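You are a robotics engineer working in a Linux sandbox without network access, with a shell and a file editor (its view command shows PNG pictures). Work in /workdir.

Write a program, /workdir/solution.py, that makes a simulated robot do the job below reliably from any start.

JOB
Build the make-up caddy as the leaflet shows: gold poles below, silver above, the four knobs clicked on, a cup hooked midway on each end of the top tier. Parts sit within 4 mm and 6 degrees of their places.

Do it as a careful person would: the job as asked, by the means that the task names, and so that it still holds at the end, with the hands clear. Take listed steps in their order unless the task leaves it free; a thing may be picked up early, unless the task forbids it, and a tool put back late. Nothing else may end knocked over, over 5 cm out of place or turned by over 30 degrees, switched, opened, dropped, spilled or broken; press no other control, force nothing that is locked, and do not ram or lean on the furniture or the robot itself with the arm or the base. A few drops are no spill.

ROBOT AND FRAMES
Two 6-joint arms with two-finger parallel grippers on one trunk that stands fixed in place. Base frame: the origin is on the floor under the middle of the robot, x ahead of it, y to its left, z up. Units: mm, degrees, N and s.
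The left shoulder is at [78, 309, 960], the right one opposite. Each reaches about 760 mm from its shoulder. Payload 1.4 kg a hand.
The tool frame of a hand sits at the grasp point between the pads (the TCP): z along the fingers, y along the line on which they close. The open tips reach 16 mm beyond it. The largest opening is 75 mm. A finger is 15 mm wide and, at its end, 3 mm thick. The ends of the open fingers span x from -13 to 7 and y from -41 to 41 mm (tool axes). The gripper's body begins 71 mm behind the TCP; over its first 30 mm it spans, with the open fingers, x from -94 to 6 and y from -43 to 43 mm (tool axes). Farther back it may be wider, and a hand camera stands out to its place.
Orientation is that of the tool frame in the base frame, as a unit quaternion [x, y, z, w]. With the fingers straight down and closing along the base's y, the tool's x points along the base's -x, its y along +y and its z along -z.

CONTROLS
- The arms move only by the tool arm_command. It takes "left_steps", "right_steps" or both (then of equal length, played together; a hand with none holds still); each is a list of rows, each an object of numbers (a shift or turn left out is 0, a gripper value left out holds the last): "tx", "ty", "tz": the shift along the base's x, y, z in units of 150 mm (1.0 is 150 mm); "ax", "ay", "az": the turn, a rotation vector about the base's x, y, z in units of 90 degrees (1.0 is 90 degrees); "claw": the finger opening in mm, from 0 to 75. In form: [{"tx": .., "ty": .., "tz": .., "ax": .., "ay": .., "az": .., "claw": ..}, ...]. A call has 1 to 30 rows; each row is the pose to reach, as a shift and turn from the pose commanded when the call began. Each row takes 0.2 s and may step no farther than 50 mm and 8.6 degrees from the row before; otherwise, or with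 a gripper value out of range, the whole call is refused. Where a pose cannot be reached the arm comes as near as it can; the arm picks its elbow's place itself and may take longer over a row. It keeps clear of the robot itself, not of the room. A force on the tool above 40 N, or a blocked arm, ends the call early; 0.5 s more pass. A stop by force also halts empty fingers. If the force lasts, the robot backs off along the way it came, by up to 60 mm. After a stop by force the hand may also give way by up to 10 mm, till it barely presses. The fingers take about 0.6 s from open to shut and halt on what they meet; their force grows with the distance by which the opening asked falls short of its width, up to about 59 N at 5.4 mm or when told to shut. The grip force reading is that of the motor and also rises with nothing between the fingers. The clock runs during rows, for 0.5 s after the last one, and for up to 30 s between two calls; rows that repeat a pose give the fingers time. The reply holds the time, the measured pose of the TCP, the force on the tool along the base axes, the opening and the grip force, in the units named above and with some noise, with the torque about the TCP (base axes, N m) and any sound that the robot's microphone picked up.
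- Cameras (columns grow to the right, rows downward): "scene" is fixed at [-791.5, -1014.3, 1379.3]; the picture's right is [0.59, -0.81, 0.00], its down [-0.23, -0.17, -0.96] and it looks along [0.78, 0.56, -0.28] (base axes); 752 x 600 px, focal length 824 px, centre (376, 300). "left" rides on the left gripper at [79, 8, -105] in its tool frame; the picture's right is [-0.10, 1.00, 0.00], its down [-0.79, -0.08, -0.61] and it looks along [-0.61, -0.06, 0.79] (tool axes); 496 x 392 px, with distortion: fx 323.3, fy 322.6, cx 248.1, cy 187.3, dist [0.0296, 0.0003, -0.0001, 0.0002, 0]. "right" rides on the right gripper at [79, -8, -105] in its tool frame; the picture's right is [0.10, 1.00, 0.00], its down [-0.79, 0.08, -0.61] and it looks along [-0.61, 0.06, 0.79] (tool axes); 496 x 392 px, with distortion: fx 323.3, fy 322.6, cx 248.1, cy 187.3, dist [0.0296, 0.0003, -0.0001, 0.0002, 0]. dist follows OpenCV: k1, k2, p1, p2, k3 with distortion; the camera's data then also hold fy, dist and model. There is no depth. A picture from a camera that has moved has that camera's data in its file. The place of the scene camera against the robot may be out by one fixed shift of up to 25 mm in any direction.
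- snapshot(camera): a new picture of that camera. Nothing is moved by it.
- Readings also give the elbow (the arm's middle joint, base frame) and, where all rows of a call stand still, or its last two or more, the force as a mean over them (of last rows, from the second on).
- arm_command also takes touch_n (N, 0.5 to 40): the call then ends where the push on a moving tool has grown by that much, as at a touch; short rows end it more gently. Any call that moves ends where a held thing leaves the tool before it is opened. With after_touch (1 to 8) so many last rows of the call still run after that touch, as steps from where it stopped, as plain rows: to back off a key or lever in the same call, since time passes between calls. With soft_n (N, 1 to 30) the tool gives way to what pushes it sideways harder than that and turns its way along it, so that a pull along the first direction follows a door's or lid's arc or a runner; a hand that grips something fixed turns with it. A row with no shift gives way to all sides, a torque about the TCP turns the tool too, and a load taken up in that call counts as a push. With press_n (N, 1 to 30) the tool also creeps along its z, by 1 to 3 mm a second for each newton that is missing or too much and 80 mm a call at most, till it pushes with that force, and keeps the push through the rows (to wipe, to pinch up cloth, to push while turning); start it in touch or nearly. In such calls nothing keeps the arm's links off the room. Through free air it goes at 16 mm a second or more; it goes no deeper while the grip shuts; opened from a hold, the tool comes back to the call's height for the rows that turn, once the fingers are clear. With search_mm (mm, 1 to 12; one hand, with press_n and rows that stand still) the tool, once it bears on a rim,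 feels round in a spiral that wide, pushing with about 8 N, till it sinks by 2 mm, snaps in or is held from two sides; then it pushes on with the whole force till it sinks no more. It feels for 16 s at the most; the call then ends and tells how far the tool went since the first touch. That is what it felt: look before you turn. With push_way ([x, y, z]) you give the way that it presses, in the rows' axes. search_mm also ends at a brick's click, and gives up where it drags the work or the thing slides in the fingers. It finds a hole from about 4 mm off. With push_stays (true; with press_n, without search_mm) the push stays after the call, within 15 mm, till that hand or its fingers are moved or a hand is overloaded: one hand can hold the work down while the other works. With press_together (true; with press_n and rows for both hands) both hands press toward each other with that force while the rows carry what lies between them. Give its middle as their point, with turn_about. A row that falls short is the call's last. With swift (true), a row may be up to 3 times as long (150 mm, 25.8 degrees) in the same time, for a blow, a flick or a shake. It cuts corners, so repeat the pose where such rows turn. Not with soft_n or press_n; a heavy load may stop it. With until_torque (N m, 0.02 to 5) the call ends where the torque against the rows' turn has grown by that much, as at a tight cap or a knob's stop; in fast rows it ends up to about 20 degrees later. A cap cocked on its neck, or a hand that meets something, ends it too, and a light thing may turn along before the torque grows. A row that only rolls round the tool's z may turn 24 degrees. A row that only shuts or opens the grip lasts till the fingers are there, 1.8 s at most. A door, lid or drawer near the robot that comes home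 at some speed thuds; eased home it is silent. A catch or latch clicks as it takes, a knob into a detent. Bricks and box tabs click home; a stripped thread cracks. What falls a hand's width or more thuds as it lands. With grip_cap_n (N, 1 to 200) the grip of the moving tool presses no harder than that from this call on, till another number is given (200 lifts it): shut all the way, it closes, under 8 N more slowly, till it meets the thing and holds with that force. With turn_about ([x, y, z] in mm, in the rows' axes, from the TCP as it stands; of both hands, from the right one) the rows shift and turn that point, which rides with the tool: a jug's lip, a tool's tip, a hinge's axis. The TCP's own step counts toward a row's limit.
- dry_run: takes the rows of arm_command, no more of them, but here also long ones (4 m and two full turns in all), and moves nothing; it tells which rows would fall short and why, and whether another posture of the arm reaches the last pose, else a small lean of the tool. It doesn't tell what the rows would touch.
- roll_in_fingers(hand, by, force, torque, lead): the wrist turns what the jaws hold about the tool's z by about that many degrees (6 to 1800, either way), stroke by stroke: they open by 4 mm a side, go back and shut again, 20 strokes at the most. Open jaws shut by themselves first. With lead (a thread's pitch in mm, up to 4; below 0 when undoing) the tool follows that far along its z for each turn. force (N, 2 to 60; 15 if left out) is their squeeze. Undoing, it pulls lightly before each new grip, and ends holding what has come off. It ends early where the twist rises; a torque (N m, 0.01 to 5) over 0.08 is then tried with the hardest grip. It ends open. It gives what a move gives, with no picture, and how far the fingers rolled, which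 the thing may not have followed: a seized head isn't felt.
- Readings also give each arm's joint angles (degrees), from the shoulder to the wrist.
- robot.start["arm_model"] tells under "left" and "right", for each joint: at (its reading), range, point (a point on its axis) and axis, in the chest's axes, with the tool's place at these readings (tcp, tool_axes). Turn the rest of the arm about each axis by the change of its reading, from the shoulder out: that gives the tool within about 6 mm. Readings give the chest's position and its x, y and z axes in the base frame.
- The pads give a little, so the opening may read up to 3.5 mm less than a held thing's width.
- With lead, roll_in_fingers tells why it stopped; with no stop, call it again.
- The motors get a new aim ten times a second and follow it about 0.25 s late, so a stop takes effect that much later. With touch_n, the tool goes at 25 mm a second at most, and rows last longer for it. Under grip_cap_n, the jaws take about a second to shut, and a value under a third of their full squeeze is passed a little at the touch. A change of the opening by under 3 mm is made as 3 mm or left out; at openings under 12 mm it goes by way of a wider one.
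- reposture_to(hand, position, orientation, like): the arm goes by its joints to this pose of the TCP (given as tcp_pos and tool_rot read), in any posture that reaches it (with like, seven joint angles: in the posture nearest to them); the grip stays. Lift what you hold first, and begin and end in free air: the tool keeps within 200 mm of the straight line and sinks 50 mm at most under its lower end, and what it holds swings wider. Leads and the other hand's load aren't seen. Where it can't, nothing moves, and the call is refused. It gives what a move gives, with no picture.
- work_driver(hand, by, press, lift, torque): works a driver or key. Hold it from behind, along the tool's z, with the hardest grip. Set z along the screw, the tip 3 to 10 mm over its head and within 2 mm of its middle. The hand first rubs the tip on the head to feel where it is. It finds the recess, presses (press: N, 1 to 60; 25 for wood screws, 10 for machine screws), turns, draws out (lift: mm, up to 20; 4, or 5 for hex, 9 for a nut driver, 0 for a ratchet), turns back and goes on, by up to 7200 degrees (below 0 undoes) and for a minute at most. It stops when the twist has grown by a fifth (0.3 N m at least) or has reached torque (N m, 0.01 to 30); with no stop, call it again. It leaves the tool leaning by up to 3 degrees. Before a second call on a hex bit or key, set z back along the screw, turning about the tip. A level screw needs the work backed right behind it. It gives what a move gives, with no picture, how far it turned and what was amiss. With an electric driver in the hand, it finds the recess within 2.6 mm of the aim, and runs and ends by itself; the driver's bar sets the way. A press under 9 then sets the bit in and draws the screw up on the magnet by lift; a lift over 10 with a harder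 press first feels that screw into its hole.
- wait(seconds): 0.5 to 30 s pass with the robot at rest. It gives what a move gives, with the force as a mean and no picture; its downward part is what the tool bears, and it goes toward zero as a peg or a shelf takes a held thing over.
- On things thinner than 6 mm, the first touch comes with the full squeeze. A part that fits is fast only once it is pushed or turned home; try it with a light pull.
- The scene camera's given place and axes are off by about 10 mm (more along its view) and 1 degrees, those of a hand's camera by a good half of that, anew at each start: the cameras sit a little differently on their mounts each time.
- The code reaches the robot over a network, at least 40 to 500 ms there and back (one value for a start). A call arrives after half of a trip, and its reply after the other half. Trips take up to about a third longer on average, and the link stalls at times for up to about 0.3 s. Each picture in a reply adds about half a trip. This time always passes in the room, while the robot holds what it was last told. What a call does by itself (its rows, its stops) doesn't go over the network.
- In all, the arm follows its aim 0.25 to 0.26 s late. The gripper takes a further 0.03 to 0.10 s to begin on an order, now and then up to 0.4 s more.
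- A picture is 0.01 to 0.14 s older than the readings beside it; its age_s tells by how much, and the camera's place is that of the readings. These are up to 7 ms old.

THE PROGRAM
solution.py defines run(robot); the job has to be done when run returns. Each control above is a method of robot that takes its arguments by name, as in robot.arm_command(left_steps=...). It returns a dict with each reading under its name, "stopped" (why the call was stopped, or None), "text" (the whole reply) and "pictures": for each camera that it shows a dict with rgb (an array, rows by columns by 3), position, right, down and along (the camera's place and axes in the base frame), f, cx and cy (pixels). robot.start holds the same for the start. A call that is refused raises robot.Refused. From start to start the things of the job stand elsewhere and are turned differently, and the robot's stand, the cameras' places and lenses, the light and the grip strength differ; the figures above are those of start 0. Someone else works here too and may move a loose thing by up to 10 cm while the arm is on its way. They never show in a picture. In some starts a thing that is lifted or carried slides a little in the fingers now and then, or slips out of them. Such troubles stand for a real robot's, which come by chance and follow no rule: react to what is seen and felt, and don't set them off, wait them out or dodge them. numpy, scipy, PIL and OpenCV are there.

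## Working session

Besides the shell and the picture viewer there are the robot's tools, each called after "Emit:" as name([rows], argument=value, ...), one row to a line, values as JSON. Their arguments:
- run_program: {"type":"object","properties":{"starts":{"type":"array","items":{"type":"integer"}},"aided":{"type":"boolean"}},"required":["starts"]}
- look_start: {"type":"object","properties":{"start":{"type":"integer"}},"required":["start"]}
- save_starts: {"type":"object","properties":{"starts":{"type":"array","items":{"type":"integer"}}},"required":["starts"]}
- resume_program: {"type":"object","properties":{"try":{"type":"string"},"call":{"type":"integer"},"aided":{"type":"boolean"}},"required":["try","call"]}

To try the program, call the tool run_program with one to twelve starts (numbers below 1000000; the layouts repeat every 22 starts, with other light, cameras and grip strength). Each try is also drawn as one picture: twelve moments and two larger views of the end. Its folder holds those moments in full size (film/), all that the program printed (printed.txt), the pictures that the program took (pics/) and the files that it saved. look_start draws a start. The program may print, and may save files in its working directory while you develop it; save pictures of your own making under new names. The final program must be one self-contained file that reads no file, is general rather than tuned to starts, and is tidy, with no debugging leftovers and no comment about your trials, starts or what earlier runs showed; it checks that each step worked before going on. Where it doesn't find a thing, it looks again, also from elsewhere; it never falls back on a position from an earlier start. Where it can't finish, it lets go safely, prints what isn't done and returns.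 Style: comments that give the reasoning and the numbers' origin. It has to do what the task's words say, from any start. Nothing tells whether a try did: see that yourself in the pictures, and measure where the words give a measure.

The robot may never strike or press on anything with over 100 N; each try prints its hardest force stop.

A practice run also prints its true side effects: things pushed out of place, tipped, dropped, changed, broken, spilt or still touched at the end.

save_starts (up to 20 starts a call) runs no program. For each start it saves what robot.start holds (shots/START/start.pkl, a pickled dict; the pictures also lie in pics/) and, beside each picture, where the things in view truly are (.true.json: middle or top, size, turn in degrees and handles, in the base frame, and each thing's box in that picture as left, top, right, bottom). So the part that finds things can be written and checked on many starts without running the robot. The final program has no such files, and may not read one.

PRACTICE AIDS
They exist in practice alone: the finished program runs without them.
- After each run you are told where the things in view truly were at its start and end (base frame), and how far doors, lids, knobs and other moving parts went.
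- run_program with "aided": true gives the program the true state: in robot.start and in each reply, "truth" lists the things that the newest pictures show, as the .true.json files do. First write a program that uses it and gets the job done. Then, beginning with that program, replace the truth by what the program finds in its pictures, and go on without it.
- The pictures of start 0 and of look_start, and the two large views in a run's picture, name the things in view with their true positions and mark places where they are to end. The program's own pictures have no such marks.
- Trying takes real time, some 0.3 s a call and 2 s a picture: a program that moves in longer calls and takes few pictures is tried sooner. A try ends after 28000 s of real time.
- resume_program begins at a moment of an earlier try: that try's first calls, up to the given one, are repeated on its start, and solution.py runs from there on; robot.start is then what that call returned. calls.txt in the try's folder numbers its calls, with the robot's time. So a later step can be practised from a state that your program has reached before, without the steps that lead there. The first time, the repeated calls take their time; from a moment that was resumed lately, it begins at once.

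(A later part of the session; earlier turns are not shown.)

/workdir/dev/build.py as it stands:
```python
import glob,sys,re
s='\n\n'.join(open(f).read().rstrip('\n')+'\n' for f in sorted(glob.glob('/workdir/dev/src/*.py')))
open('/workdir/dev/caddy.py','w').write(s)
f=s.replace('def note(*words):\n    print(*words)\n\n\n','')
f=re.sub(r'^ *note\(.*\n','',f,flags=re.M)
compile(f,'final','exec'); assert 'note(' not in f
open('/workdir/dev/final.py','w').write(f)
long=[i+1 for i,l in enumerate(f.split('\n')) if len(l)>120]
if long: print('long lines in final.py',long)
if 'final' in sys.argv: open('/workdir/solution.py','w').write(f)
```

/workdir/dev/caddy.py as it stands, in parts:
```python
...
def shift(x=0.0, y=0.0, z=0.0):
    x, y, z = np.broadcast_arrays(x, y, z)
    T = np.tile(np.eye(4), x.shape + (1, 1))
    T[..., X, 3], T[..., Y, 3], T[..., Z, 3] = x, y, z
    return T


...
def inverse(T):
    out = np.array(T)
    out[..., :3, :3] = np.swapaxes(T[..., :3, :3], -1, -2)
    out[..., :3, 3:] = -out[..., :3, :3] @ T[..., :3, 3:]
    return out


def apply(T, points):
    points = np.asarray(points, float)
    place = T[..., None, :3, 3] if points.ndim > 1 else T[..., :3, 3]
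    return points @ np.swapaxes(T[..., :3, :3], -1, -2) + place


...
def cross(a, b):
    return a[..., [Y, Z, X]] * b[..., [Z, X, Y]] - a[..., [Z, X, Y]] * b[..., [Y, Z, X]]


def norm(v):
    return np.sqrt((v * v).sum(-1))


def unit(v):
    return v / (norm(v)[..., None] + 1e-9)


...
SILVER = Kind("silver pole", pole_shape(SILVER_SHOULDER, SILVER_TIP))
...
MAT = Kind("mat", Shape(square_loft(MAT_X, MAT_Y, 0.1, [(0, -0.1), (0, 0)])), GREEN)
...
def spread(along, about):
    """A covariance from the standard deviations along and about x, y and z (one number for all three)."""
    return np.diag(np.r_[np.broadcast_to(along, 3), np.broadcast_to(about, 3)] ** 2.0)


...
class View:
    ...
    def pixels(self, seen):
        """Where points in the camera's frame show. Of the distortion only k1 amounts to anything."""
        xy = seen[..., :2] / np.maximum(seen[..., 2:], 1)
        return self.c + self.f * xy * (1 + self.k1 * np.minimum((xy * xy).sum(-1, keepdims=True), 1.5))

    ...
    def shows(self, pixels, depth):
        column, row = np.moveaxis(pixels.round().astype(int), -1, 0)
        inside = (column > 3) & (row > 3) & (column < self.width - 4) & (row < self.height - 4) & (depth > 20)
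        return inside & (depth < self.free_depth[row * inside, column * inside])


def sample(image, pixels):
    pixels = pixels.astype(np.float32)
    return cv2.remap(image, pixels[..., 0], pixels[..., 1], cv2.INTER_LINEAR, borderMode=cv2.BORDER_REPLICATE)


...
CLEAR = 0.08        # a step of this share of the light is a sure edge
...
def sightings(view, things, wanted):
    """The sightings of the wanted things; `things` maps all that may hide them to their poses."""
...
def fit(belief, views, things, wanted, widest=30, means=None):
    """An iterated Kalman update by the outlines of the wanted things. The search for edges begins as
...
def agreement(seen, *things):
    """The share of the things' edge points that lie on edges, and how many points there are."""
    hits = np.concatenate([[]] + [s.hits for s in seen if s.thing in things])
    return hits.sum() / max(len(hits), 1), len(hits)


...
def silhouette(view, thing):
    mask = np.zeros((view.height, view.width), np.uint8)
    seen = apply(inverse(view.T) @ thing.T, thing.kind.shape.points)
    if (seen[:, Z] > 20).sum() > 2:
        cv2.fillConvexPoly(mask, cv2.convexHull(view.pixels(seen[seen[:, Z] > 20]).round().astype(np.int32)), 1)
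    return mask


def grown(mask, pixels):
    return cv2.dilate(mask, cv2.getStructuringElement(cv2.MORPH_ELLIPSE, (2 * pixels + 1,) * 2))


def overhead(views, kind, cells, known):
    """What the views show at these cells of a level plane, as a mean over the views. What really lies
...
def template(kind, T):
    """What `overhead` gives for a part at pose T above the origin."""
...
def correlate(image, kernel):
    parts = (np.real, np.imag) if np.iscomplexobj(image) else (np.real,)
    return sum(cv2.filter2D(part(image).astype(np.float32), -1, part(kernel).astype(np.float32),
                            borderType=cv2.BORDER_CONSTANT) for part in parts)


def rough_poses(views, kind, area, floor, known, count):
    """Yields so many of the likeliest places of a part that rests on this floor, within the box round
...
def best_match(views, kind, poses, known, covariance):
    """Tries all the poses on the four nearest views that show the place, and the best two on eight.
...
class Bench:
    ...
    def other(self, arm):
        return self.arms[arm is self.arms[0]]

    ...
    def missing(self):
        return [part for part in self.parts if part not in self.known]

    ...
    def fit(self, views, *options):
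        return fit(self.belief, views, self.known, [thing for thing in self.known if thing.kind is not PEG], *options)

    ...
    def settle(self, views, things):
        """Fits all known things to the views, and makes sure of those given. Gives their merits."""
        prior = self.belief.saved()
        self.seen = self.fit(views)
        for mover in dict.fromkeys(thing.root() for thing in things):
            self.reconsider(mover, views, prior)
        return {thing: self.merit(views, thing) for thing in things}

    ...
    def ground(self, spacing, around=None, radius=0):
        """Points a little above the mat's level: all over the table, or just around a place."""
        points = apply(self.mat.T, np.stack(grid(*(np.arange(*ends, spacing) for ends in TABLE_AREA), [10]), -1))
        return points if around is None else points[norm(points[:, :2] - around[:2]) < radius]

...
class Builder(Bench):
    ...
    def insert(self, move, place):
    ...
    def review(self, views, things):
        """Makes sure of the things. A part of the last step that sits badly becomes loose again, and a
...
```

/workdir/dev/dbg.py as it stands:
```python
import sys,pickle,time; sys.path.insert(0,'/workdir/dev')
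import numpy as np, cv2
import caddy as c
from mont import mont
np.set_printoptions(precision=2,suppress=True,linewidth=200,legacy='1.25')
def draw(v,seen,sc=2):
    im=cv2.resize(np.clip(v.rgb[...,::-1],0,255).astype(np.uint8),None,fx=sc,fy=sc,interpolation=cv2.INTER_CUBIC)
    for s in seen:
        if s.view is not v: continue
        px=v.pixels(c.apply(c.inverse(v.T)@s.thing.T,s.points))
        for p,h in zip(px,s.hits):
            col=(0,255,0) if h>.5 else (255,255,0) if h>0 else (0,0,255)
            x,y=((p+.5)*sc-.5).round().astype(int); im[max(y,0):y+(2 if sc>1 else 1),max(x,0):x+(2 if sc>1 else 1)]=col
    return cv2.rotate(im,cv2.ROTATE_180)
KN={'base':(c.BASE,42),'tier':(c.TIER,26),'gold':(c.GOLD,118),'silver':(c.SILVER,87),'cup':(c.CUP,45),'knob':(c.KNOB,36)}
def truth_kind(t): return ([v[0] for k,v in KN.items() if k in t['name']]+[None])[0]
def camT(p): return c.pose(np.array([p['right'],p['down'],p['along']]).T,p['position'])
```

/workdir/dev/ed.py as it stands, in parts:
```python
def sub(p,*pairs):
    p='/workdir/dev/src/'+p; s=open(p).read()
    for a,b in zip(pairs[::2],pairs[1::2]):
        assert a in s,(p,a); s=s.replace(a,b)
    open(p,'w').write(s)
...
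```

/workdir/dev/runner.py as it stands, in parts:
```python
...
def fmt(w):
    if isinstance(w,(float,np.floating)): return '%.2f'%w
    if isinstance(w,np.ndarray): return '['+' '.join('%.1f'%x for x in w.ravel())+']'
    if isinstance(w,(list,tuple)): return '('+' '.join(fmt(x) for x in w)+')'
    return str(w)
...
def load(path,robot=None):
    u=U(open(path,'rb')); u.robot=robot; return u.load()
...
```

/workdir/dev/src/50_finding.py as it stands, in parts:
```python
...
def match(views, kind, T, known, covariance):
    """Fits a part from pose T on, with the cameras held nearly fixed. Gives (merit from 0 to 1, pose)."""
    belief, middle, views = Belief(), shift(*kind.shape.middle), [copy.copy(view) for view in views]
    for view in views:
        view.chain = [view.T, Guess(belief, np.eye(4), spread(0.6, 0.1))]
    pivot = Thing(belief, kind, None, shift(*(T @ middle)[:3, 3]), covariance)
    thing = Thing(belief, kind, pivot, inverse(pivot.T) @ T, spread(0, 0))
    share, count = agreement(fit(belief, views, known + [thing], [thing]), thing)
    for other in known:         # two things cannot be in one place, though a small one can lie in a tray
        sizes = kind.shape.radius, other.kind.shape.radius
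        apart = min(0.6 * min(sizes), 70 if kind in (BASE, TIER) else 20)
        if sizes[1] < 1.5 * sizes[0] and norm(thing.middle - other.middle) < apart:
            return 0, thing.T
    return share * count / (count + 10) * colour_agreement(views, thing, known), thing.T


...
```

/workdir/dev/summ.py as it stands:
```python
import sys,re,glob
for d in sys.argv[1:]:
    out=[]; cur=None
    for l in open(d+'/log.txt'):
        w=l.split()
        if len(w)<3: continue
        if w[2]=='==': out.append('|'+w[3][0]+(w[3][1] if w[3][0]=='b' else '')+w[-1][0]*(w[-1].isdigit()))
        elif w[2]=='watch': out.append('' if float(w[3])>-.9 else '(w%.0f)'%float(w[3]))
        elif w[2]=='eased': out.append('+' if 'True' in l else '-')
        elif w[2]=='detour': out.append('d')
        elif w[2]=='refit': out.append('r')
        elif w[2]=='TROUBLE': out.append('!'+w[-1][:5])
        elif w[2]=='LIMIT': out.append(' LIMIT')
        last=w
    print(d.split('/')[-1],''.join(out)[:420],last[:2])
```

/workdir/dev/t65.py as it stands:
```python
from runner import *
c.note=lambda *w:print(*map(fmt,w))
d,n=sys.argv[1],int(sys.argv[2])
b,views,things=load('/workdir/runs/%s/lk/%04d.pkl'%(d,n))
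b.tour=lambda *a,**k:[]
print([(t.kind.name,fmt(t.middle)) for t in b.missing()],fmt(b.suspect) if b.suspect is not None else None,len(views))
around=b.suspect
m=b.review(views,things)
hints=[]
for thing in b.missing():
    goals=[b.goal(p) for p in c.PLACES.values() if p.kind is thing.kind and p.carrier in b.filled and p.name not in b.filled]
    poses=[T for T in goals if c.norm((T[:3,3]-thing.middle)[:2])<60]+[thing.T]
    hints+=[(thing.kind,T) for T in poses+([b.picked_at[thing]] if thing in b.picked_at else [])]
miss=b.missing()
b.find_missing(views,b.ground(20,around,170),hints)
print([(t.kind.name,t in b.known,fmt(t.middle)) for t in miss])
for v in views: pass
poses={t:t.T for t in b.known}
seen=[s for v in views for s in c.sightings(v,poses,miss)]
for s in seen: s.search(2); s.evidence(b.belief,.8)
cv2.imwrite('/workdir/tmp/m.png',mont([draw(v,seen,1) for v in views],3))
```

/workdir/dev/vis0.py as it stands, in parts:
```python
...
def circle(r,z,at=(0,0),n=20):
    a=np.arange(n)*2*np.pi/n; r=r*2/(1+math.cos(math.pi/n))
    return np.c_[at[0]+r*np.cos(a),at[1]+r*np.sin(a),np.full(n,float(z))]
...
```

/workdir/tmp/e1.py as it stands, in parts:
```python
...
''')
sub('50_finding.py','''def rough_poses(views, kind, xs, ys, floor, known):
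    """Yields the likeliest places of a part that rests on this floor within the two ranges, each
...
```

View /workdir/tmp/m.png

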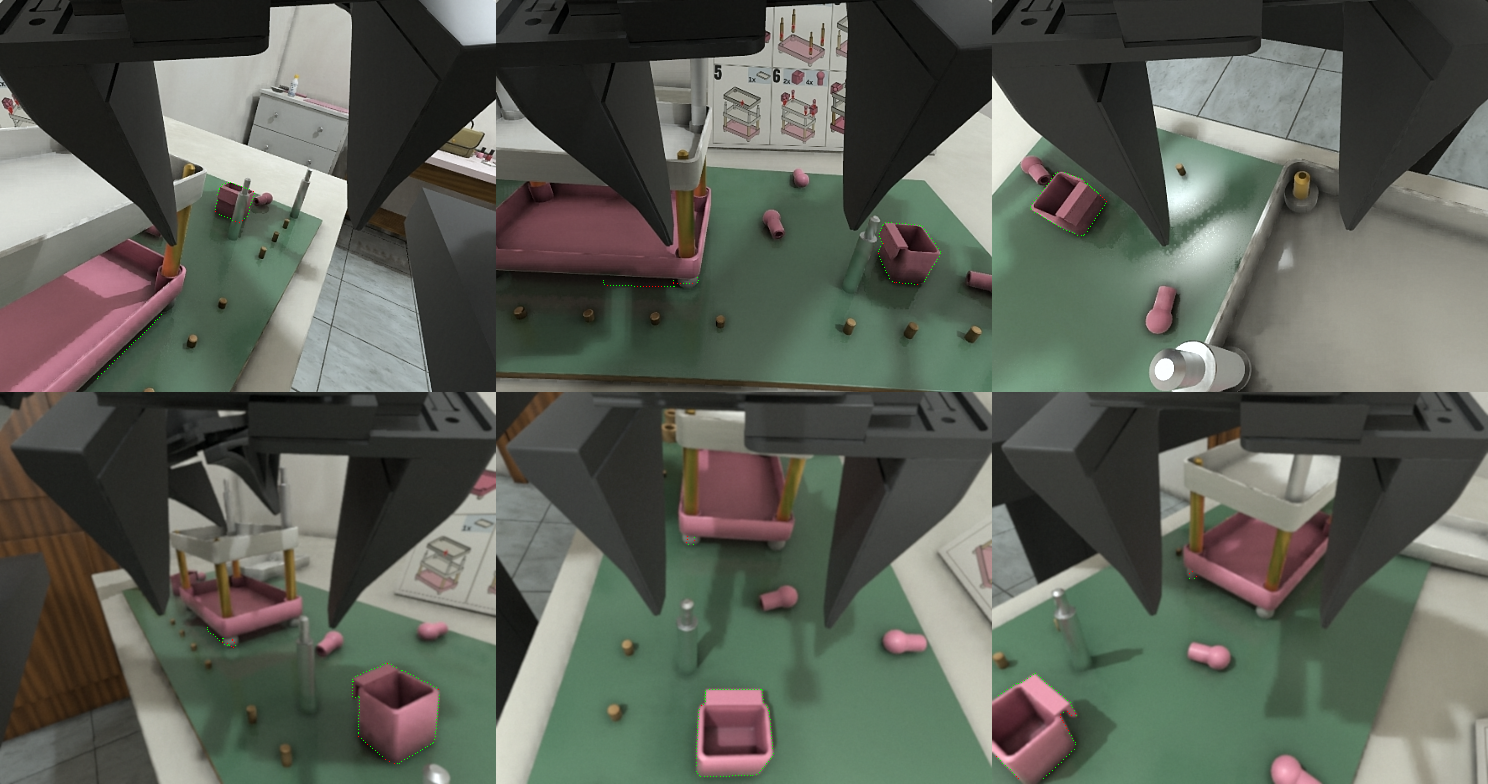

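```bash
cd /workdir; cat > tmp/e3.py <<'E'
import sys; sys.path.insert(0,'/workdir/dev')
from ed import *
sub('50_finding.py','''    share, count = agreement(fit(belief, views, known + [thing], [thing]), thing)
''','''    seen = fit(belief, views, known + [thing], [thing])
    for s in seen if kind is SILVER else ():        # edges are all that it is known by, so they have to be its own
        theirs = [other.pixels for other in sightings(s.view, {other: other.T for other in known}, known)]
        s.hits *= cKDTree(np.concatenate([np.zeros((1, 2)), *theirs])).query(s.found)[0] > 3
    share, count = agreement(seen, thing)
''')
E
python3 tmp/e3.py; python3 dev/build.py; time python3 dev/t65.py 018_start28 672 | tail -22; cat tmp/fake_a.txt
```

```text
  closer 0.45 [479.6 36.7 770.5]
find silver pole 0.36 [383.1 20.2 789.7]
  closer 0.38 [382.7 20.5 790.0]
find silver pole 0.48 [477.6 69.8 789.3]
  closer 0.48 [477.6 69.8 789.3]
find silver pole 0.43 [392.5 42.7 772.9]
  closer 0.43 [392.5 42.7 772.9]
find silver pole 0.32 [426.0 -93.6 777.1]
  closer 0.32 [426.0 -94.1 776.5]
find silver pole 0.16 [381.4 -106.0 773.4]
find silver pole 0 [487.5 -72.4 869.6]
find silver pole 0.25 [373.0 -12.8 868.3]
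find silver pole 0.14 [460.6 -30.8 866.5]
find silver pole 0.21 [383.9 -97.0 860.3]
find silver pole 0.28 [468.4 10.0 866.0]
  closer 0.28 [468.4 10.0 866.0]
find silver pole 0.00 [519.9 231.3 763.1]
find silver pole 0.00 [506.3 268.6 757.5]
find silver pole 0.06 [686.1 136.7 766.5]
find silver pole 0.12 [725.5 133.0 767.0]
find silver pole 0.00 [615.5 296.1 756.0]
[('silver pole', True, '[429.8 -90.5 780.6]'), ('cup', True, '[413.2 -301.9 776.8]')]
# 0 [536. -38.] site [436. -25.] filled 17 fail {} detours 3 worst direct (1.94 2.56 2.84) watch (-2.13 -0.62 -0.58) time 807 cpu 64
real	0m37.663s
user	0m37.052s
sys	0m0.211s
```

```bash
cd /workdir; cat > dev/t66.py <<'E'
from runner import *
c.note=lambda *w:None
b,views,things=load('/workdir/runs/018_start28/lk/0672.pkl')
b.review(views,things); b.known+= [t for t in b.missing() if t.kind is c.CUP]
loose=c.spread(4,(5,5,20))
for p in ([380,-238],[383,-235],[384,-240]):
    m,T=c.best_match(views,c.SILVER,[c.shift(*p,752)],b.known,loose); print(m,fmt(T[:3,3]))
area=b.ground(20,b.suspect,170)
for poses in c.rough_poses(views,c.SILVER,area,b.mat.T[2,3]-2,b.known,20):
    m,T=c.best_match(views,c.SILVER,poses,b.known,loose); print(fmt(c.apply(poses[0],c.SILVER.shape.middle)),len(poses),'%.2f'%m,fmt(c.apply(T,c.SILVER.shape.middle)),fmt(T[2,2]))
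xs, ys = (np.arange(area[:, axis].min(), area[:, axis].max(), 2) for axis in (0,1))
ims=[]
for level in (8,24,40,56):
    cells = np.stack(np.meshgrid(xs, ys, [752 + level], indexing="ij"), -1)[:, :, 0]
    o=c.overhead(views,c.SILVER,cells,b.known); im=np.clip(abs(o)*300,0,255).astype(np.uint8); im=cv2.cvtColor(cv2.resize(im,None,fx=2.2,fy=2.2),8)
    cv2.circle(im,(int((-238-ys[0])*1.1),int((380-xs[0])*1.1)),14,(0,0,255)); ims.append(im)
cv2.imwrite('/workdir/tmp/m.png',np.hstack(ims))
E
python3 dev/t66.py
```

```text
0.7215825558047403 [382.9 -243.1 754.6]
0.7215268159764153 [382.9 -243.1 754.6]
0.7072734026397978 [382.9 -243.1 754.6]
[292.8 -358.5 758.7] 2 0.08 [290.5 -361.3 762.5] -0.04
[280.8 -202.5 758.7] 2 0.13 [283.7 -198.4 754.1] 0.00
[276.8 -274.5 758.7] 2 0.21 [281.5 -280.9 754.8] -0.00
[488.8 -424.5 758.7] 2 0.03 [487.8 -425.5 760.7] 0.01
[406.8 -308.5 795.2] 2 0.00 [403.2 -305.6 793.6] 0.99
[290.8 -318.5 795.2] 4 0.17 [293.1 -319.8 757.1] -0.06
[278.8 -238.5 758.7] 2 0.17 [283.0 -235.1 755.3] 0.03
[536.8 -426.5 758.7] 2 0.01 [536.9 -429.5 756.9] 0.03
[280.8 -166.5 758.7] 2 0.14 [285.1 -165.4 752.9] -0.07
[356.8 -332.5 795.2] 2 0.20 [359.5 -333.8 791.2] 0.99
[484.8 -162.5 758.7] 2 0.13 [484.4 -163.1 757.5] 0.11
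[434.8 -424.5 758.7] 2 0.21 [431.1 -425.2 753.5] 0.02
[330.8 -396.5 758.7] 2 0.18 [329.1 -395.2 756.9] 0.01
[448.8 -460.5 758.7] 2 0.24 [449.3 -460.2 757.7] -0.01
[386.8 -368.5 758.7] 2 0.20 [393.1 -365.1 759.7] 0.02
[566.8 -238.5 795.2] 2 0.19 [565.8 -242.2 795.5] 0.98
[366.8 -288.5 795.2] 2 0.19 [364.9 -286.2 791.4] 1.00
[438.8 -380.5 758.7] 2 0.30 [444.3 -381.7 758.2] -0.11
[384.8 -420.5 758.7] 2 0.18 [391.1 -419.0 756.1] -0.06
[408.8 -262.5 758.7] 2 0.32 [403.5 -265.4 759.7] -0.11
```

View /workdir/tmp/m.png

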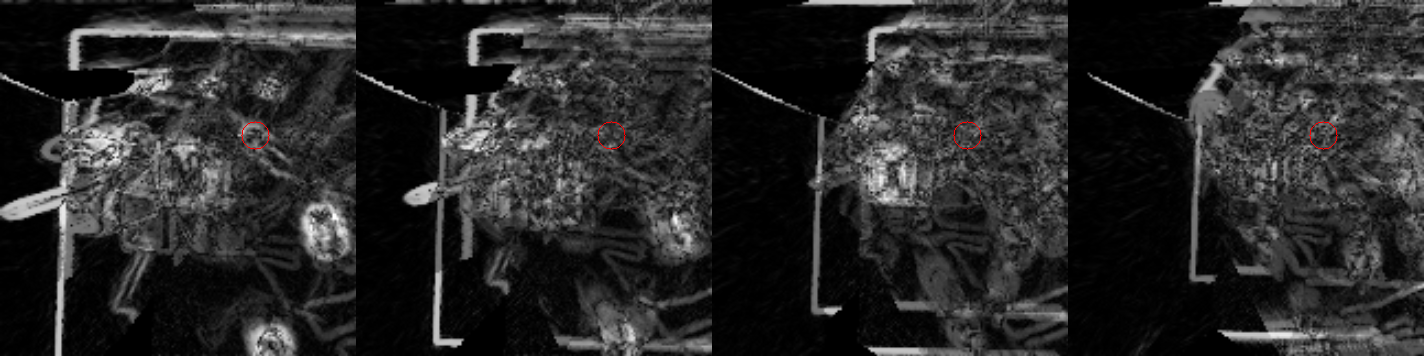

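```bash
cd /workdir; grep -H "slipped" runs/01[2-8]_start*/log.txt | sed 's/runs\///; s/\/log.txt//' ; ls -d runs/01[2-8]_start* | wc -l; python3 dev/summ.py runs/01[6-8]_start* | cut -c1-220; cat tmp/fake_a.txt
```

```text
014_start13:153 263 TROUBLE gold pole 1 the cup slipped out of the left hand
015_start13:117 224 TROUBLE base the knob slipped out of the right hand
015_start16:771 1165 TROUBLE knob 3 the knob slipped out of the right hand
015_start4:464 823 TROUBLE silver pole 1 the silver pole slipped out of the right hand
016_start15:200 275 TROUBLE base the base slipped out of the right hand
016_start26:144 184 TROUBLE base the cup slipped out of the left hand
016_start34:615 712 TROUBLE knob 1 the knob slipped out of the right hand
018_start24:648 828 TROUBLE upper tier the tier slipped out of the right hand
018_start28:650 776 TROUBLE silver pole 3 the silver pole slipped out of the left hand
018_start41:582 742 TROUBLE upper tier the tier slipped out of the left hand
39
016_start15 |badrddr!one|bad!hand LIMIT ['200', '275']
016_start23 |baddrr!moved|bar!moved|bad!was|bad|g1+|g2+|g3+|g4+|l+|s1+|s2+|s3+|s4+|u+|k1r-+|k2--+|k3+|k4dr!finge|k4d+|c1r+|c2+ ['1084', '1219']
016_start25 |bad!was|baddr|g1+|g2--+|g3+|g4+|l+|s1+|s2+|s3+|s4+|u+|k1rr+|k2+|k3rr+|k4dr+|c1drrr+|c2rrr-!was|c2rrr-rr-rrrr-!wasr|c2dr!cupr|c2r!cupr|c2r!cupr|c2!cupr|c2rrrrr-!wasr|c2rrr-!wasd ['1511', '2091']
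016_start26 |badr!cup|badr!one!hand|bad|g1+|g2+|g3+|g4+|l-+|s1+|s2+|s3+|s4+|u+|k1+|k2r!was|k2+|k3+|k4dr+|c1d!place|c1d!place|c1d!place|c1d!place|c1d!place|c1d!place|c1d!place|c1d!place|c2rr+ ['1099', '1321']
016_start29 |bad!arm|bad!arm|bad!arm|bad!arm|ba|g1d+|g2+|g3+|g4+|l+|s1+|s2+|s3+|s4+|u!was|u!was|ur!home|ur!home|urrr!itsel|udr+|k1+|k2+|k3r--r--!home|k3----!home|k3dr+|k4+|c1+|c2+ ['1355', '1847']
016_start32 |ba|g1+|g2+|g3+|g4r+|l+|s1+|s2+|s3+|s4+|ur-+|k1+|k2r+|k3+|k4d!was|k4d+|c1r+|c2r+ ['955', '1094']
016_start34 |bad|g1+|g2+|g3+|g4+|l+|s1+|s2+|s3+|s4+|u+|k1!hand|k1+|k2r!moved|k2r!moved|k2+|k3d+|k4d+|c1drr+|c2rrr+ ['1038', '1193']
016_start5 |baddd|g1+|g2r+|g3r+|g4r+|l+|s1+|s2r+|s3+|s4+|u+|k1r+|k2r-+|k3r+|k4+|c1r+|c2d+ ['1028', '1269']
017_start38 |barr|g1+|g2d+|g3+ ['313', '351']
017_start48 |badrdr|g1d+|g2+|g3r+ ['347', '389']
018_start22 |badd|g1+|g2+|g3+|g4+|l+|s1+|s2+|s3+|s4+|ur+|k1+|k2!wasr|k2r+|k3+|k4dr+|c1r+|c2r+ ['1080', '1245']
018_start24 |badd|g1+|g2+|g3+|g4+|l+|s1+|s2+|s3+|s4+|u!hand|ur!was|urr!tier|ur!tierr|u!tier|ur!tierr|ur!tier|ur!moved ['933', '1334']
018_start28 |bad!was|badd!was|badrr!moved|ba|g1+|g2+|g3+|g4+|l+|s1d!wasr|s1d+|s2+|s3!hand|s3+|s4d!place|s4d!place|s4d!place|s4d!place|s4d!place|s4d!place|s4d!place|s4d!place LIMIT ['730', '865']
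018_start30 |ba!found|ba!found|bar!found|ba!found|ba!found|ba LIMIT ['1019', '1963']
018_start31 |badr!right|bar|g1!was|g1+|g2!was|g2+|g3+|g4+|lr+|s1+|s2+|s3+|s4+|u!wasr|u!itsel|ud+|k1rr----!home|k1----!home|k1dr+|k2r+|k3(w-2)r+|k4d+|c1dr+|c2r+ ['1415', '1915']
018_start33 |baddrd!wasr|ba|g1dr+|g2+|g3+|g4+|lr+|s1+|s2+|s3+|s4+|u+|k1+|k2d!was|k2drdd(w-1)---(w-1)-!home|k2dr+|k3d+|k4drr+|c1r+|c2r+ ['1308', '1450']
018_start37 |badddr!knob|bad|g1+|g2+|g3+|g4+|l+|s1+|s2+|s3+|s4+|ur!moved|ur!moved|urr!tier|u+|k1+|k2r----!home|k2----!home|k2dr+|k3rrr+|k4r----!home|k4----!home|k4d+|c1r+|c2r+ ['1614', '1763']
018_start39 |badd|g1+|g2+|g3+|g4+|l+|s1+|s2+|s3+|s4+|ur(w-1)+|k1-+|k2r+|k3!was|k3+|k4+|c1dr+|c2r+ ['1040', '1393']
018_start41 |bad|g1+|g2+|g3+|g4+|l+|s1+|s2+|s3+|s4+|u!hand|u+|k1+|k2(w-2)+|k3!knob|k3!knobr|k3+|k4drrdr!was|k4d!knob|k4+|c1rr+|c2+ ['1168', '1570']
018_start60 |ba|g1+|g2d+|g3+|g4+|l+|s1+|s2+|s3+|s4+|u+|k1+|k2+|k3+|k4d+|c1r+|c2rr+ ['1008', '1119']
# 0 [536. -38.] site [436. -25.] filled 17 fail {} detours 3 worst direct (1.94 2.56 2.84) watch (-2.13 -0.62 -0.58) time 807 cpu 64
# 3 [505.  57.] site [427.   3.] filled 17 fail {} detours 4 worst direct (1.50 2.37 5.86) watch (-0.62 -0.60 -0.51) time 828 cpu 53
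# 7 [ 403. -140.] site [432. -79.] filled 17 fail {} detours 1 worst direct (1.65 2.06 3.14) watch (-0.64 -0.51 -0.43) time 716 cpu 47
```

```bash
cd /workdir; sed -n '495,530p' runs/018_start24/log.txt | cut -c1-200; grep -n "upper tier" runs/018_start24/truth.log | cut -c1-260 | head -3; ls runs/018_start24/lk | sed -n '/06[4-9]/p' | tr '\n' ' '; cat dev/sim.py
```

```text
630 807   pick tier [0.3 0.1 0.0 0.0 0.0 0.1]
634 811       merit tier 0.94 91 1.00
634 811     look ((tier 0.90))
634 811   pick tier [0.4 0.1 0.0 -0.0 0.0 0.0]
639 817   at [-0.5 -0.6 0.5 -0.0 -0.0 -0.1] [-0.2 0.4 -0.2]
640 819   width 2.50 2.00
643 821       merit tier 0.99 95 1.00
643 821   held [-0.9 -0.1 -1.2 0.5 0.1 -0.1] 2.50
643 821   watch 0.04 225 [-121.7 163.7 141.9] False
646 824       merit tier 0.92 98 1.00
646 824     look ((tier 0.88))
648 828 TROUBLE upper tier the tier slipped out of the right hand
649 828 done upper tier cpu 137.70 rss 365
670 855       merit knob 0.68 204 0.80
670 855   review knob 0.67 None
670 855 == upper tier
670 855 prepare cup [363.6 -351.7 776.5] False 0.30
670 855 prepare cup [223.1 238.6 762.6] False 0.39
670 855 prepare knob [384.1 265.3 763.4] False 0.05
670 855 prepare knob [373.6 -173.5 764.0] False 0.07
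670 855 prepare knob [616.5 -161.2 755.6] False 0.09
670 855 prepare knob [372.7 439.0 753.9] False 0.06
670 855  direct (0.42) left
674 865     refit tier 0.49 108 0.64 106 2.04 16.52
674 865       merit tier 0.64 106 0.91
674 865     look ((tier 0.63))
674 865   pick tier [5.8 1.4 -1.3 -0.1 -0.3 -0.5]
678 869     kept tier 0.35 97 0.33 211 92.66 -2.59
678 869       merit tier 0.35 97 0.89
678 869     look ((tier 0.37))
678 869 TROUBLE upper tier the tier is not where it was
679 869 done upper tier cpu 143.01 rss 365
702 907       merit tier 0.90 380 0.99
702 907     kept tier 0.43 375 0.43 363 4.15 -3.00
702 907       merit gold pole 0.91 87 0.07
702 907       merit gold pole 0.92 81 0.29
12:649 upper tier | base [421 -1 775] y-91 t0 | tier [422 0 877] y-91 t0 | tier [602 -372 764] y94 t5 | gold [471 86 833] y-78 t0 | silver [467 -89 920] y-121 t0 | gold [375 88 833] y-107 t0 | silver [371 -88 920] y-151 t0 | gold [371 -88 833] y-75 t0 | silver
13:679 upper tier | base [421 -1 775] y-91 t0 | tier [422 0 877] y-91 t0 | tier [602 -372 764] y94 t5 | gold [471 86 833] y-78 t0 | silver [467 -89 920] y-121 t0 | gold [375 88 833] y-107 t0 | silver [371 -88 920] y-151 t0 | gold [371 -88 833] y-75 t0 | silver
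14:717 upper tier | base [421 -1 775] y-91 t0 | tier [422 0 877] y-91 t0 | tier [602 -372 764] y94 t5 | gold [471 86 833] y-78 t0 | silver [467 -89 920] y-121 t0 | gold [375 88 833] y-107 t0 | silver [371 -88 920] y-151 t0 | gold [371 -88 833] y-75 t0 | silver
0643.pkl 0646.pkl 0670.pkl 0674.pkl 0678.pkl """crude offline world with rendered pictures: finds crashes in rarely used code. usage: sim.py layout [fault@event ...]"""
from fake import *
COL={BASE:(200,110,135),KNOB:(200,110,135),CUP:(200,110,135),TIER:(215,215,212),GOLD:(180,135,45),HOLDER:(130,100,55),PEG:(130,100,55),SILVER:(170,172,178),MAT:(55,92,64)}
class Sim:
    class Refused(Exception): pass
    def __init__(s,n,faults=()):
        b,_=builder(n); s.rng=np.random.default_rng(int(n)); s.obj=[dict(k=t.kind,T=t.T,hand=None,place=None) for t in b.known]; s.mat=b.mat.T
        s.cmd={h:shift(270,440*d,985)@DOWN for h,d in SIDES.items()}; s.T=dict(s.cmd); s.w={h:75. for h in SIDES}; s.F={h:0 for h in SIDES}
        s.off={h:s.rng.normal(size=6)*[.3,.3,.3,2.5,1,1.5] for h in SIDES}; s.mount={h:inverse(SHORTER)@camera_mount(d)@twist(s.rng.normal(size=6)*[3,3,3,.3,.3,.3]) for h,d in SIDES.items()}
        s.t=0; s.heard=''; s.start=s.reply(); s.faults=list(faults); s.count=collections.Counter()
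    def tool(s,h):
        sh=shift(*shoulder(SIDES[h])); T=forward(SIDES[h],backward(SIDES[h],s.T[h])+s.off[h]); x,y,_=T[:3,3]-sh[:3,3]
        return sh@shift(4.2*s.off[h][3])@STAND@turn(X,-SAG*y)@turn(Y,SAG*x)@inverse(sh)@T@SHORTER
    def reply(s):
        r=dict(stopped=None,text='',time_s=s.t,heard=s.heard); s.heard=''
        for h,T in s.T.items(): r.update({h+'_tcp_pos':T[:3,3],h+'_tool_rot':Rotation.from_matrix(T[:3,:3]).as_quat(),h+'_gripper_width':s.w[h],h+'_ft_force':[0,0,s.F[h]]})
        return r
    def dry_run(s,**k): return dict(text='')
    def goals(s,o):
        base=next(x for x in s.obj if x['k'] is BASE); taken={x['place'] for x in s.obj}|{'base'}
        for p in PLACES.values():
            for flip in (0,180):
                if p.kind is o['k'] and p.carrier in taken:
                    G=base['T']@turn(Z,flip)@pose_in_caddy(p)
                    if not any(x is not o and x['k'] is o['k'] and norm(x['T'][:3,3]-G[:3,3])<5 for x in s.obj): yield p,G
    def support(s,o):
        for p,G in s.goals(o):
            d=o['T'][:3,3]-G[:3,3]
            if norm(d[:2])<12 and d[2]>-40: return (d[2],p,G) if norm(d[:2])<2.5+(o['k'] is CUP)*4 else (d[2]-p.depth,None,None)
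        return apply(o['T'],o['k'].skin)[:,2].min()-754,None,None
    def fall(s,o,rest=None,kick=0):
        k=o['k']; m=apply(o['T'],k.shape.middle)+kick*unit(s.rng.normal(size=3)); R=resting_poses(k); o['hand']=o['place']=None
        c=shift(m[0],m[1],754)@turn(Z,np.arange(0,360,2))[:,None]@np.array(R[1:] if k in(GOLD,SILVER) else R[:1] if rest is None else [R[rest]]); c=c.reshape(-1,4,4)
        sc=c[:,:3,2]@o['T'][:3,2]+(c[:,:3,0]@o['T'][:3,0] if k in(BASE,TIER,CUP) else 0)
        o['T']=c[sc.argmax()]
        if kick:
            tree=cKDTree(np.concatenate([apply(y['T'],y['k'].skin) for y in s.obj[1:] if y is not o]))
            for j in range(999):
                o['T']=shift(*s.rng.normal(size=2)*j*.5)@c[s.rng.integers(len(c))]
                if tree.query(apply(o['T'],k.skin))[0].min()>3 and o['T'][0,3]>230: break
    def event(s,name,o):
        key=name+'-'+o['k'].name.split()[0]; s.count[key]+=1
        for f in s.faults:
            what,when=f.split('@')
            if when==key+str(s.count[key]):
                print('FAULT',f); caddy.note('FAULT',f); h=o['hand']
                if what=='drop': s.fall(o,kick=25); s.w[h]=0
                if what=='dropside': s.fall(o,2,25); s.w[h]=0
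                if what=='slide': o['rel']=shift(3,0,4+8)@turn(Y,12)@shift(z=-8)@o['rel']
                if what=='swivel': o['rel']=shift(z=10)@turn(Y,70)@shift(z=-10)@o['rel']
                if what=='vanish': s.obj=[x for x in s.obj if x is not o]; s.w[h]=0
                if what.startswith('move'):
                    c=[x for x in s.obj if x['k'].name==what[4:] and not x['hand'] and not x['place']]; x=c[0]
                    for _ in range(500):
                        D=shift(*s.rng.uniform(-70,70,2))@shift(*x['T'][:3,3])@turn(Z,s.rng.uniform(-20,20))@shift(*-x['T'][:3,3])
                        group=[x]+[y for y in s.obj if y['place'] and x['k'] is BASE]
                        tree=cKDTree(np.concatenate([apply(y['T'],y['k'].skin) for y in s.obj[1:] if not any(y is g for g in group) and y['k'] is not PEG]))
                        if tree.query(apply(D@x['T'],x['k'].skin))[0].min()>12 and norm(apply(D,x['T'][:3,3])-x['T'][:3,3])>30: break
                    for y in group: y['T']=D@y['T']
    def arm_command(s,left_steps=None,right_steps=None,**kw):
        h,rows=('left',left_steps) if left_steps else ('right',right_steps); assert len(rows)<=30
        T0=P0=s.cmd[h]
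        for r in rows:
            T=stepped(T0,np.array([r[a] for a in('tx','ty','tz','ax','ay','az')])*[150,150,150,90,90,90]); d=step_between(P0,T); P0=T
            assert norm(d[:3])<=50 and norm(d[3:])<=8.6,d
        was,pressed=s.T[h],s.F[h]>3; s.cmd[h]=T; s.T[h]=shift(*s.rng.normal(size=3)*.3)@T; s.F[h]=0; s.t+=.9+.2*len(rows); claw=rows[-1].get('claw')
        o=next((o for o in s.obj if o['hand']==h),None)
        if o and pressed and T[2,3]<was[2,3]-2: s.T[h]=shift(z=T[2,3]-was[2,3])@was
        if o and len(rows)>6 and not pressed: s.event('carry',o)
        if o and o['hand']:
            o['T']=s.tool(h)@o['rel']; gap,p,G=s.support(o)
            if gap<0 and not(o['k'] in(GOLD,SILVER) and gap<-15):
                s.T[h]=shift(z=-gap)@s.T[h]; s.F[h]=-gap*.9; o['T']=s.tool(h)@o['rel']
                if p and o['k'] is KNOB and s.F[h]>14 and not o.get('snap'): o['snap']=1; s.heard='snap'
            if claw:
                gap,p,G=s.support(o); o['hand']=None; s.w[h]=claw
                if p and gap<p.depth: o['T']=nearest_likeness(o['k'],G,o['T']); o['place']=p.name
                else: s.fall(o)
        elif claw is not None:
            was,s.w[h]=s.w[h],claw
            for o in s.obj if claw==0 else ():
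                if o['k'] in(MAT,HOLDER,PEG): continue
                p=apply(inverse(s.tool(h))@o['T'],o['k'].skin); p=p[(p[:,2]<16)&(p[:,2]>-10)&(p[:,0]<7)&(p[:,0]>-7+(p[:,2]-16)*.9)&(abs(p[:,1])<was/2)]
                if len(p)>3:
                    s.w[h]=max(np.ptp(p[:,1])-.8,2); o['hand']=h; o['place']=None; o['rel']=shift(y=-(p[:,1].max()+p[:,1].min())/2)@inverse(s.tool(h))@o['T']; s.event('grip',o); break
        return s.reply()
    def snapshot(s,camera):
        s.t+=1
        if camera=='scene': return dict(truth=None)
        C=s.tool(camera)@s.mount[camera]; Ci=inverse(C); im=np.full((784,992,3),150,np.uint8); faces=[]
        def px(p): xy=p[:,:2]/p[:,2:]; return (([248.1,187.3]+[323.3,322.6]*xy*(1+.03*np.minimum((xy*xy).sum(1,keepdims=True),1.5)))*2+.5)*8
        def poly(p,col):
            p=np.concatenate([a+np.linspace(0,1,12 if norm(a-b)>60 else 2)[:,None]*(b-a) for a,b in zip(p,np.roll(p,1,0))]+[a+np.linspace(0,1,40)[:,None]*(b-a) for a,b in zip(p,np.roll(p,1,0)) if a[2]<12 or b[2]<12]); p=p[p[:,2]>12]
            if len(p)>2: cv2.fillConvexPoly(im,cv2.convexHull(np.clip(px(p),-6e4,6e4).astype(np.int32)),[float(x) for x in col],shift=3)
        for x,y in itertools.product(range(-4,4),range(-10,10)): poly(apply(Ci@s.mat,np.array([[0,0,0],[1,0,0],[1,1,0],[0,1,0]])*[40.2,38.2,0]+[x*40,y*38,0]),COL[MAT])
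        items=[(o['k'].shape,o['T'],COL[o['k']]) for o in s.obj[1:]]+[(FINGERS[d].shape,s.tool(h)@shift(y=d*s.w[h]/2),(35,35,35)) for h in SIDES for d in(1,-1)]
        for sh,T,col in items:
            S=Ci@T; P=apply(S,sh.points)
            if P[:,2].max()<12: continue
            for f in np.flatnonzero(sh.facing(inverse(S)[:3,3])):
                q=P[sh.faces[f]]; n=T[:3,:3]@unit(sh.normals[f]); shade=np.array(col)*(.72+.25*n[2]+.1*n[0]+.06*n[1])
                m=int(norm(q[1]-q[0])/25)+1
                for j in range(m):
                    a,b=j/m,(j+1.02)/m; r=np.array([q[0]+a*(q[1]-q[0]),q[0]+b*(q[1]-q[0]),q[3]+b*(q[2]-q[3]),q[3]+a*(q[2]-q[3])])
                    if r[:,2].min()>12: faces.append((norm(r.mean(0))+25*(n[2]>.9 and sh.radius>100 and norm(q[2]-q[1])>30),r,shade))
        for _,r,col in sorted(faces,key=lambda f:-f[0]): cv2.fillConvexPoly(im,px(r).astype(np.int32),[float(x) for x in col],shift=3)
        rgb=np.clip(cv2.GaussianBlur(cv2.resize(im,None,fx=.5,fy=.5,interpolation=cv2.INTER_AREA),(0,0),.6)+s.rng.normal(size=(392,496,3))*1.5,0,255).astype(np.uint8)
        G=s.T[camera]@camera_mount(SIDES[camera])
        return dict(time_s=s.t,pictures={camera:dict(rgb=rgb,f=323.3,fy=322.6,cx=248.1,cy=187.3,dist=[.03],position=G[:3,3],right=G[:3,0],down=G[:3,1],along=G[:3,2])})
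if __name__=='__main__':
    d='/workdir/tmp/sim_'+sys.argv[1]; shutil.rmtree(d,True); os.makedirs(d); os.chdir(d); caddy.note=lambda *a:None
    S=Sim(sys.argv[1],sys.argv[2:]); whole(S,max_t=9000,max_cpu=1500,max_fail=50,dump=False); print('placed',sum(bool(o['place']) for o in S.obj),'held',[o['k'].name for o in S.obj if o['hand']])
```

```bash
cd /workdir; time python3 dev/t65.py 018_start24 670 | tail -22; for r in 015_start4 018_start41 016_start34 015_start16 016_start15 016_start26; do echo $r; ls runs/$r/lk | wc -l; done
```

```text
[('tier', '[597.5 -270.7 962.8]')] [597.5 -270.7 962.8] 6
      merit knob 0.66 204 0.81
  review knob 0.65 None
find tier 0.26 [604.0 -277.4 951.1]
  closer 0.26 [604.0 -277.4 951.1]
find tier 0.25 [544.1 -329.0 760.4]
find tier 0.93 [610.1 -374.9 751.6]
[('tier', True, '[610.9 -375.1 764.4]')]
015_start4
151
018_start41
179
016_start34
174
015_start16
131
016_start15
24
016_start26
158
real	0m5.287s
user	0m5.020s
sys	0m0.120s
```

```bash
cd /workdir; cat > dev/t66.py <<'E'
from runner import *
from caddy import *
c.note=lambda *w:None
b,views,things=load('/workdir/runs/018_start28/lk/0672.pkl')
around=b.suspect
b.settle(views,things)
area=b.ground(20,around,170)
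xs, ys = (np.arange(area[:, axis].min(), area[:, axis].max(), 2) for axis in (0,1))
def over(views,cells,masks):
    total,count=0,0
    for view,mask in zip(views,masks):
        seen = apply(inverse(view.T), cells); pixels = view.pixels(seen); valid = view.shows(pixels, seen[..., Z])&(sample(mask,pixels)==0)
        down, across = np.gradient(np.log(sample(view.rgb.mean(2), pixels) + 20)); slope = down + 1j * across
        total,count=total+slope ** 2 / (abs(slope) ** 2 + 0.03 ** 2)*valid,count+valid
    return total,count
def mask(view):
    m=np.max([silhouette(view,t) for t in b.known if t.kind not in (MAT,)],0)
    return grown(m,3)
masks=[mask(v) for v in views]
ims=[]
def show(o,gain):
    im=np.clip(o*gain,0,255).astype(np.uint8); im=cv2.cvtColor(cv2.resize(im,None,fx=2.5,fy=2.5),8)
    cv2.circle(im,(int((-243-ys[0])*1.25),int((383-xs[0])*1.25)),16,(0,0,255)); ims.append(im)
    i,j=int((383-xs[0])/2),int((-243-ys[0])/2); v=o[i-2:i+3,j-2:j+3].max(); o=o.copy(); r=[]
    for _ in range(8):
        i,j=np.unravel_index(o.argmax(),o.shape); r.append((round(xs[i]),round(ys[j]),round(o[i,j],2))); o[max(i-10,0):i+11,max(j-10,0):j+11]=0
    print('%.2f'%v,r)
T=0;N=0
for level in (8,24,40,56):
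    cells = np.stack(np.meshgrid(xs, ys, [754 + level], indexing="ij"), -1)[:, :, 0]
    t,n=over(views,cells,masks); T=T+t; N=N+n
show(correlate(T/(N+4),template(SILVER,np.eye(4))),1500)
t0=time.process_time()
cells = np.stack(np.meshgrid(xs, ys, [754], indexing="ij"), -1)[:, :, 0]
tot=0;cnt=0
for view,m in zip(views,masks):
    side=unit(cross(view.T[:3,3]-cells,np.array([0,0,1.])))
    for z,r in ((10,7),(25,7),(40,7),(55,7),(70,3.8),(80,3.8)):
        for s in (1,-1):
            seen=[apply(inverse(view.T),cells+s*(r+k)*side+[0,0,z]) for k in(-1.5,1.5)]; px=[view.pixels(x) for x in seen]
            a,bb=(sample(view.soft,p) for p in px); ok=view.shows(px[0],seen[0][...,2])&(sample(m,px[0])==0)
            st=np.clip(norm(a-bb)/1.7/((a+bb).mean(-1)/2+25)/CLEAR,0,1)
            tot=tot+st*ok; cnt=cnt+ok
print(time.process_time()-t0)
o=tot/(cnt+20); show(o,300); show(o-cv2.GaussianBlur(o,(0,0),4),1500)
cv2.imwrite('/workdir/tmp/m.png',np.hstack(ims))
E
python3 dev/t66.py
```

```text
0.08 [(381, -92, 0.17), (481, -96, 0.12), (259, -16, 0.08), (381, -246, 0.08), (435, -292, 0.07), (297, -72, 0.07), (249, -308, 0.06), (363, -50, 0.06)]
0.5012560839999995
0.60 [(383, -242, 0.6), (275, -214, 0.43), (245, -188, 0.43), (281, -114, 0.42), (245, -120, 0.41), (283, -62, 0.4), (243, -96, 0.39), (245, -144, 0.39)]
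0.20 [(383, -242, 0.2), (367, -114, 0.14), (363, -62, 0.12), (383, -326, 0.11), (333, -76, 0.11), (419, -320, 0.1), (245, -188, 0.1), (419, -112, 0.1)]
```

View /workdir/tmp/m.png

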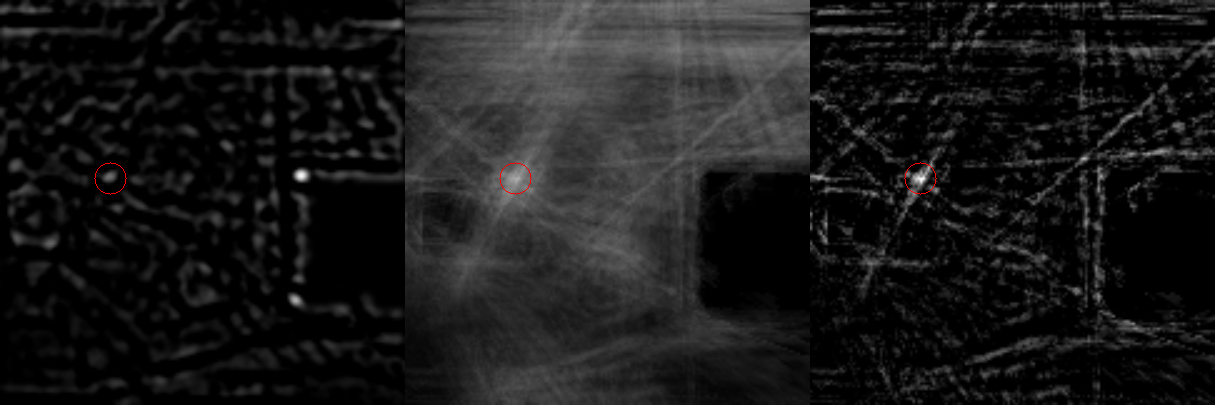

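```bash
cd /workdir; grep -n -A28 "slipped" runs/015_start4/log.txt | cut -c1-150; grep "silver pole 1" runs/015_start4/truth.log | head -1 | tr '|' '\n' | grep silver; ls runs/015_start4/lk | sed -n '/04[6-9]/p;/05[0-2]/p' | tr '\n' ' '
```

```text
408:464 823 TROUBLE silver pole 1 the silver pole slipped out of the right hand
409-465 823 done silver pole 1 cpu 266.53
410-487 860     refit tier 0.51 425 0.86 489 29.74 73.02
411-487 860     refit knob 0.41 212 0.84 210 3.07 26.44
412-487 860       merit silver pole 0.89 289 1
413-487 860       merit silver pole 0.82 376 1
414-487 860       merit silver pole 0.85 302 1
415-487 860       merit tier 0.85 496 0.99
416-487 860       merit cup 0.82 421 0.83
417-487 860       merit knob 0.84 210 0.82
418-487 860   review silver pole 0.88 None
419-487 860   review silver pole 0.81 None
420-487 860   review silver pole 0.84 None
421-487 860   review tier 0.85 None
422-487 860   review cup 0.81 None
423-487 860   review knob 0.83 None
424-487 860 find silver pole 0.69 [438.1 -410.5 759.7]
425-487 860 == silver pole 1
426-487 860 prepare cup [393.5 -359.7 773.6] False 0.29
427-487 860 prepare cup [574.6 102.2 774.0] False 0.31
428-487 860 prepare knob [560.8 -197.3 761.9] False 2.04
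429-487 860 prepare knob [524.2 -411.6 761.2] False 1.14
430-487 860 prepare knob [429.6 325.6 756.4] False 0.19
431-487 860 prepare knob [470.9 -198.5 761.6] False 0.10
432-487 860  direct (0.25 0.26 0.30 1.87) right
433-491 876       merit silver pole 0.89 97 1
434-491 876     look ((silver pole 0.86))
435-491 876   pick silver pole [0.5 -0.1 -0.1 0.1 0.0 -0.0]
436-493 879       merit silver pole 0.93 161 1
465 silver pole 1 
 silver [447 -458 758] y51 t102 
 silver [442 -357 797] y-88 t0 
 silver [440 -305 797] y-88 t0 
 silver [438 -253 797] y-88 t0 
0487.pkl 0491.pkl 0493.pkl 0497.pkl 0501.pkl 0505.pkl 0509.pkl 0512.pkl 0516.pkl 0528.pkl 
```

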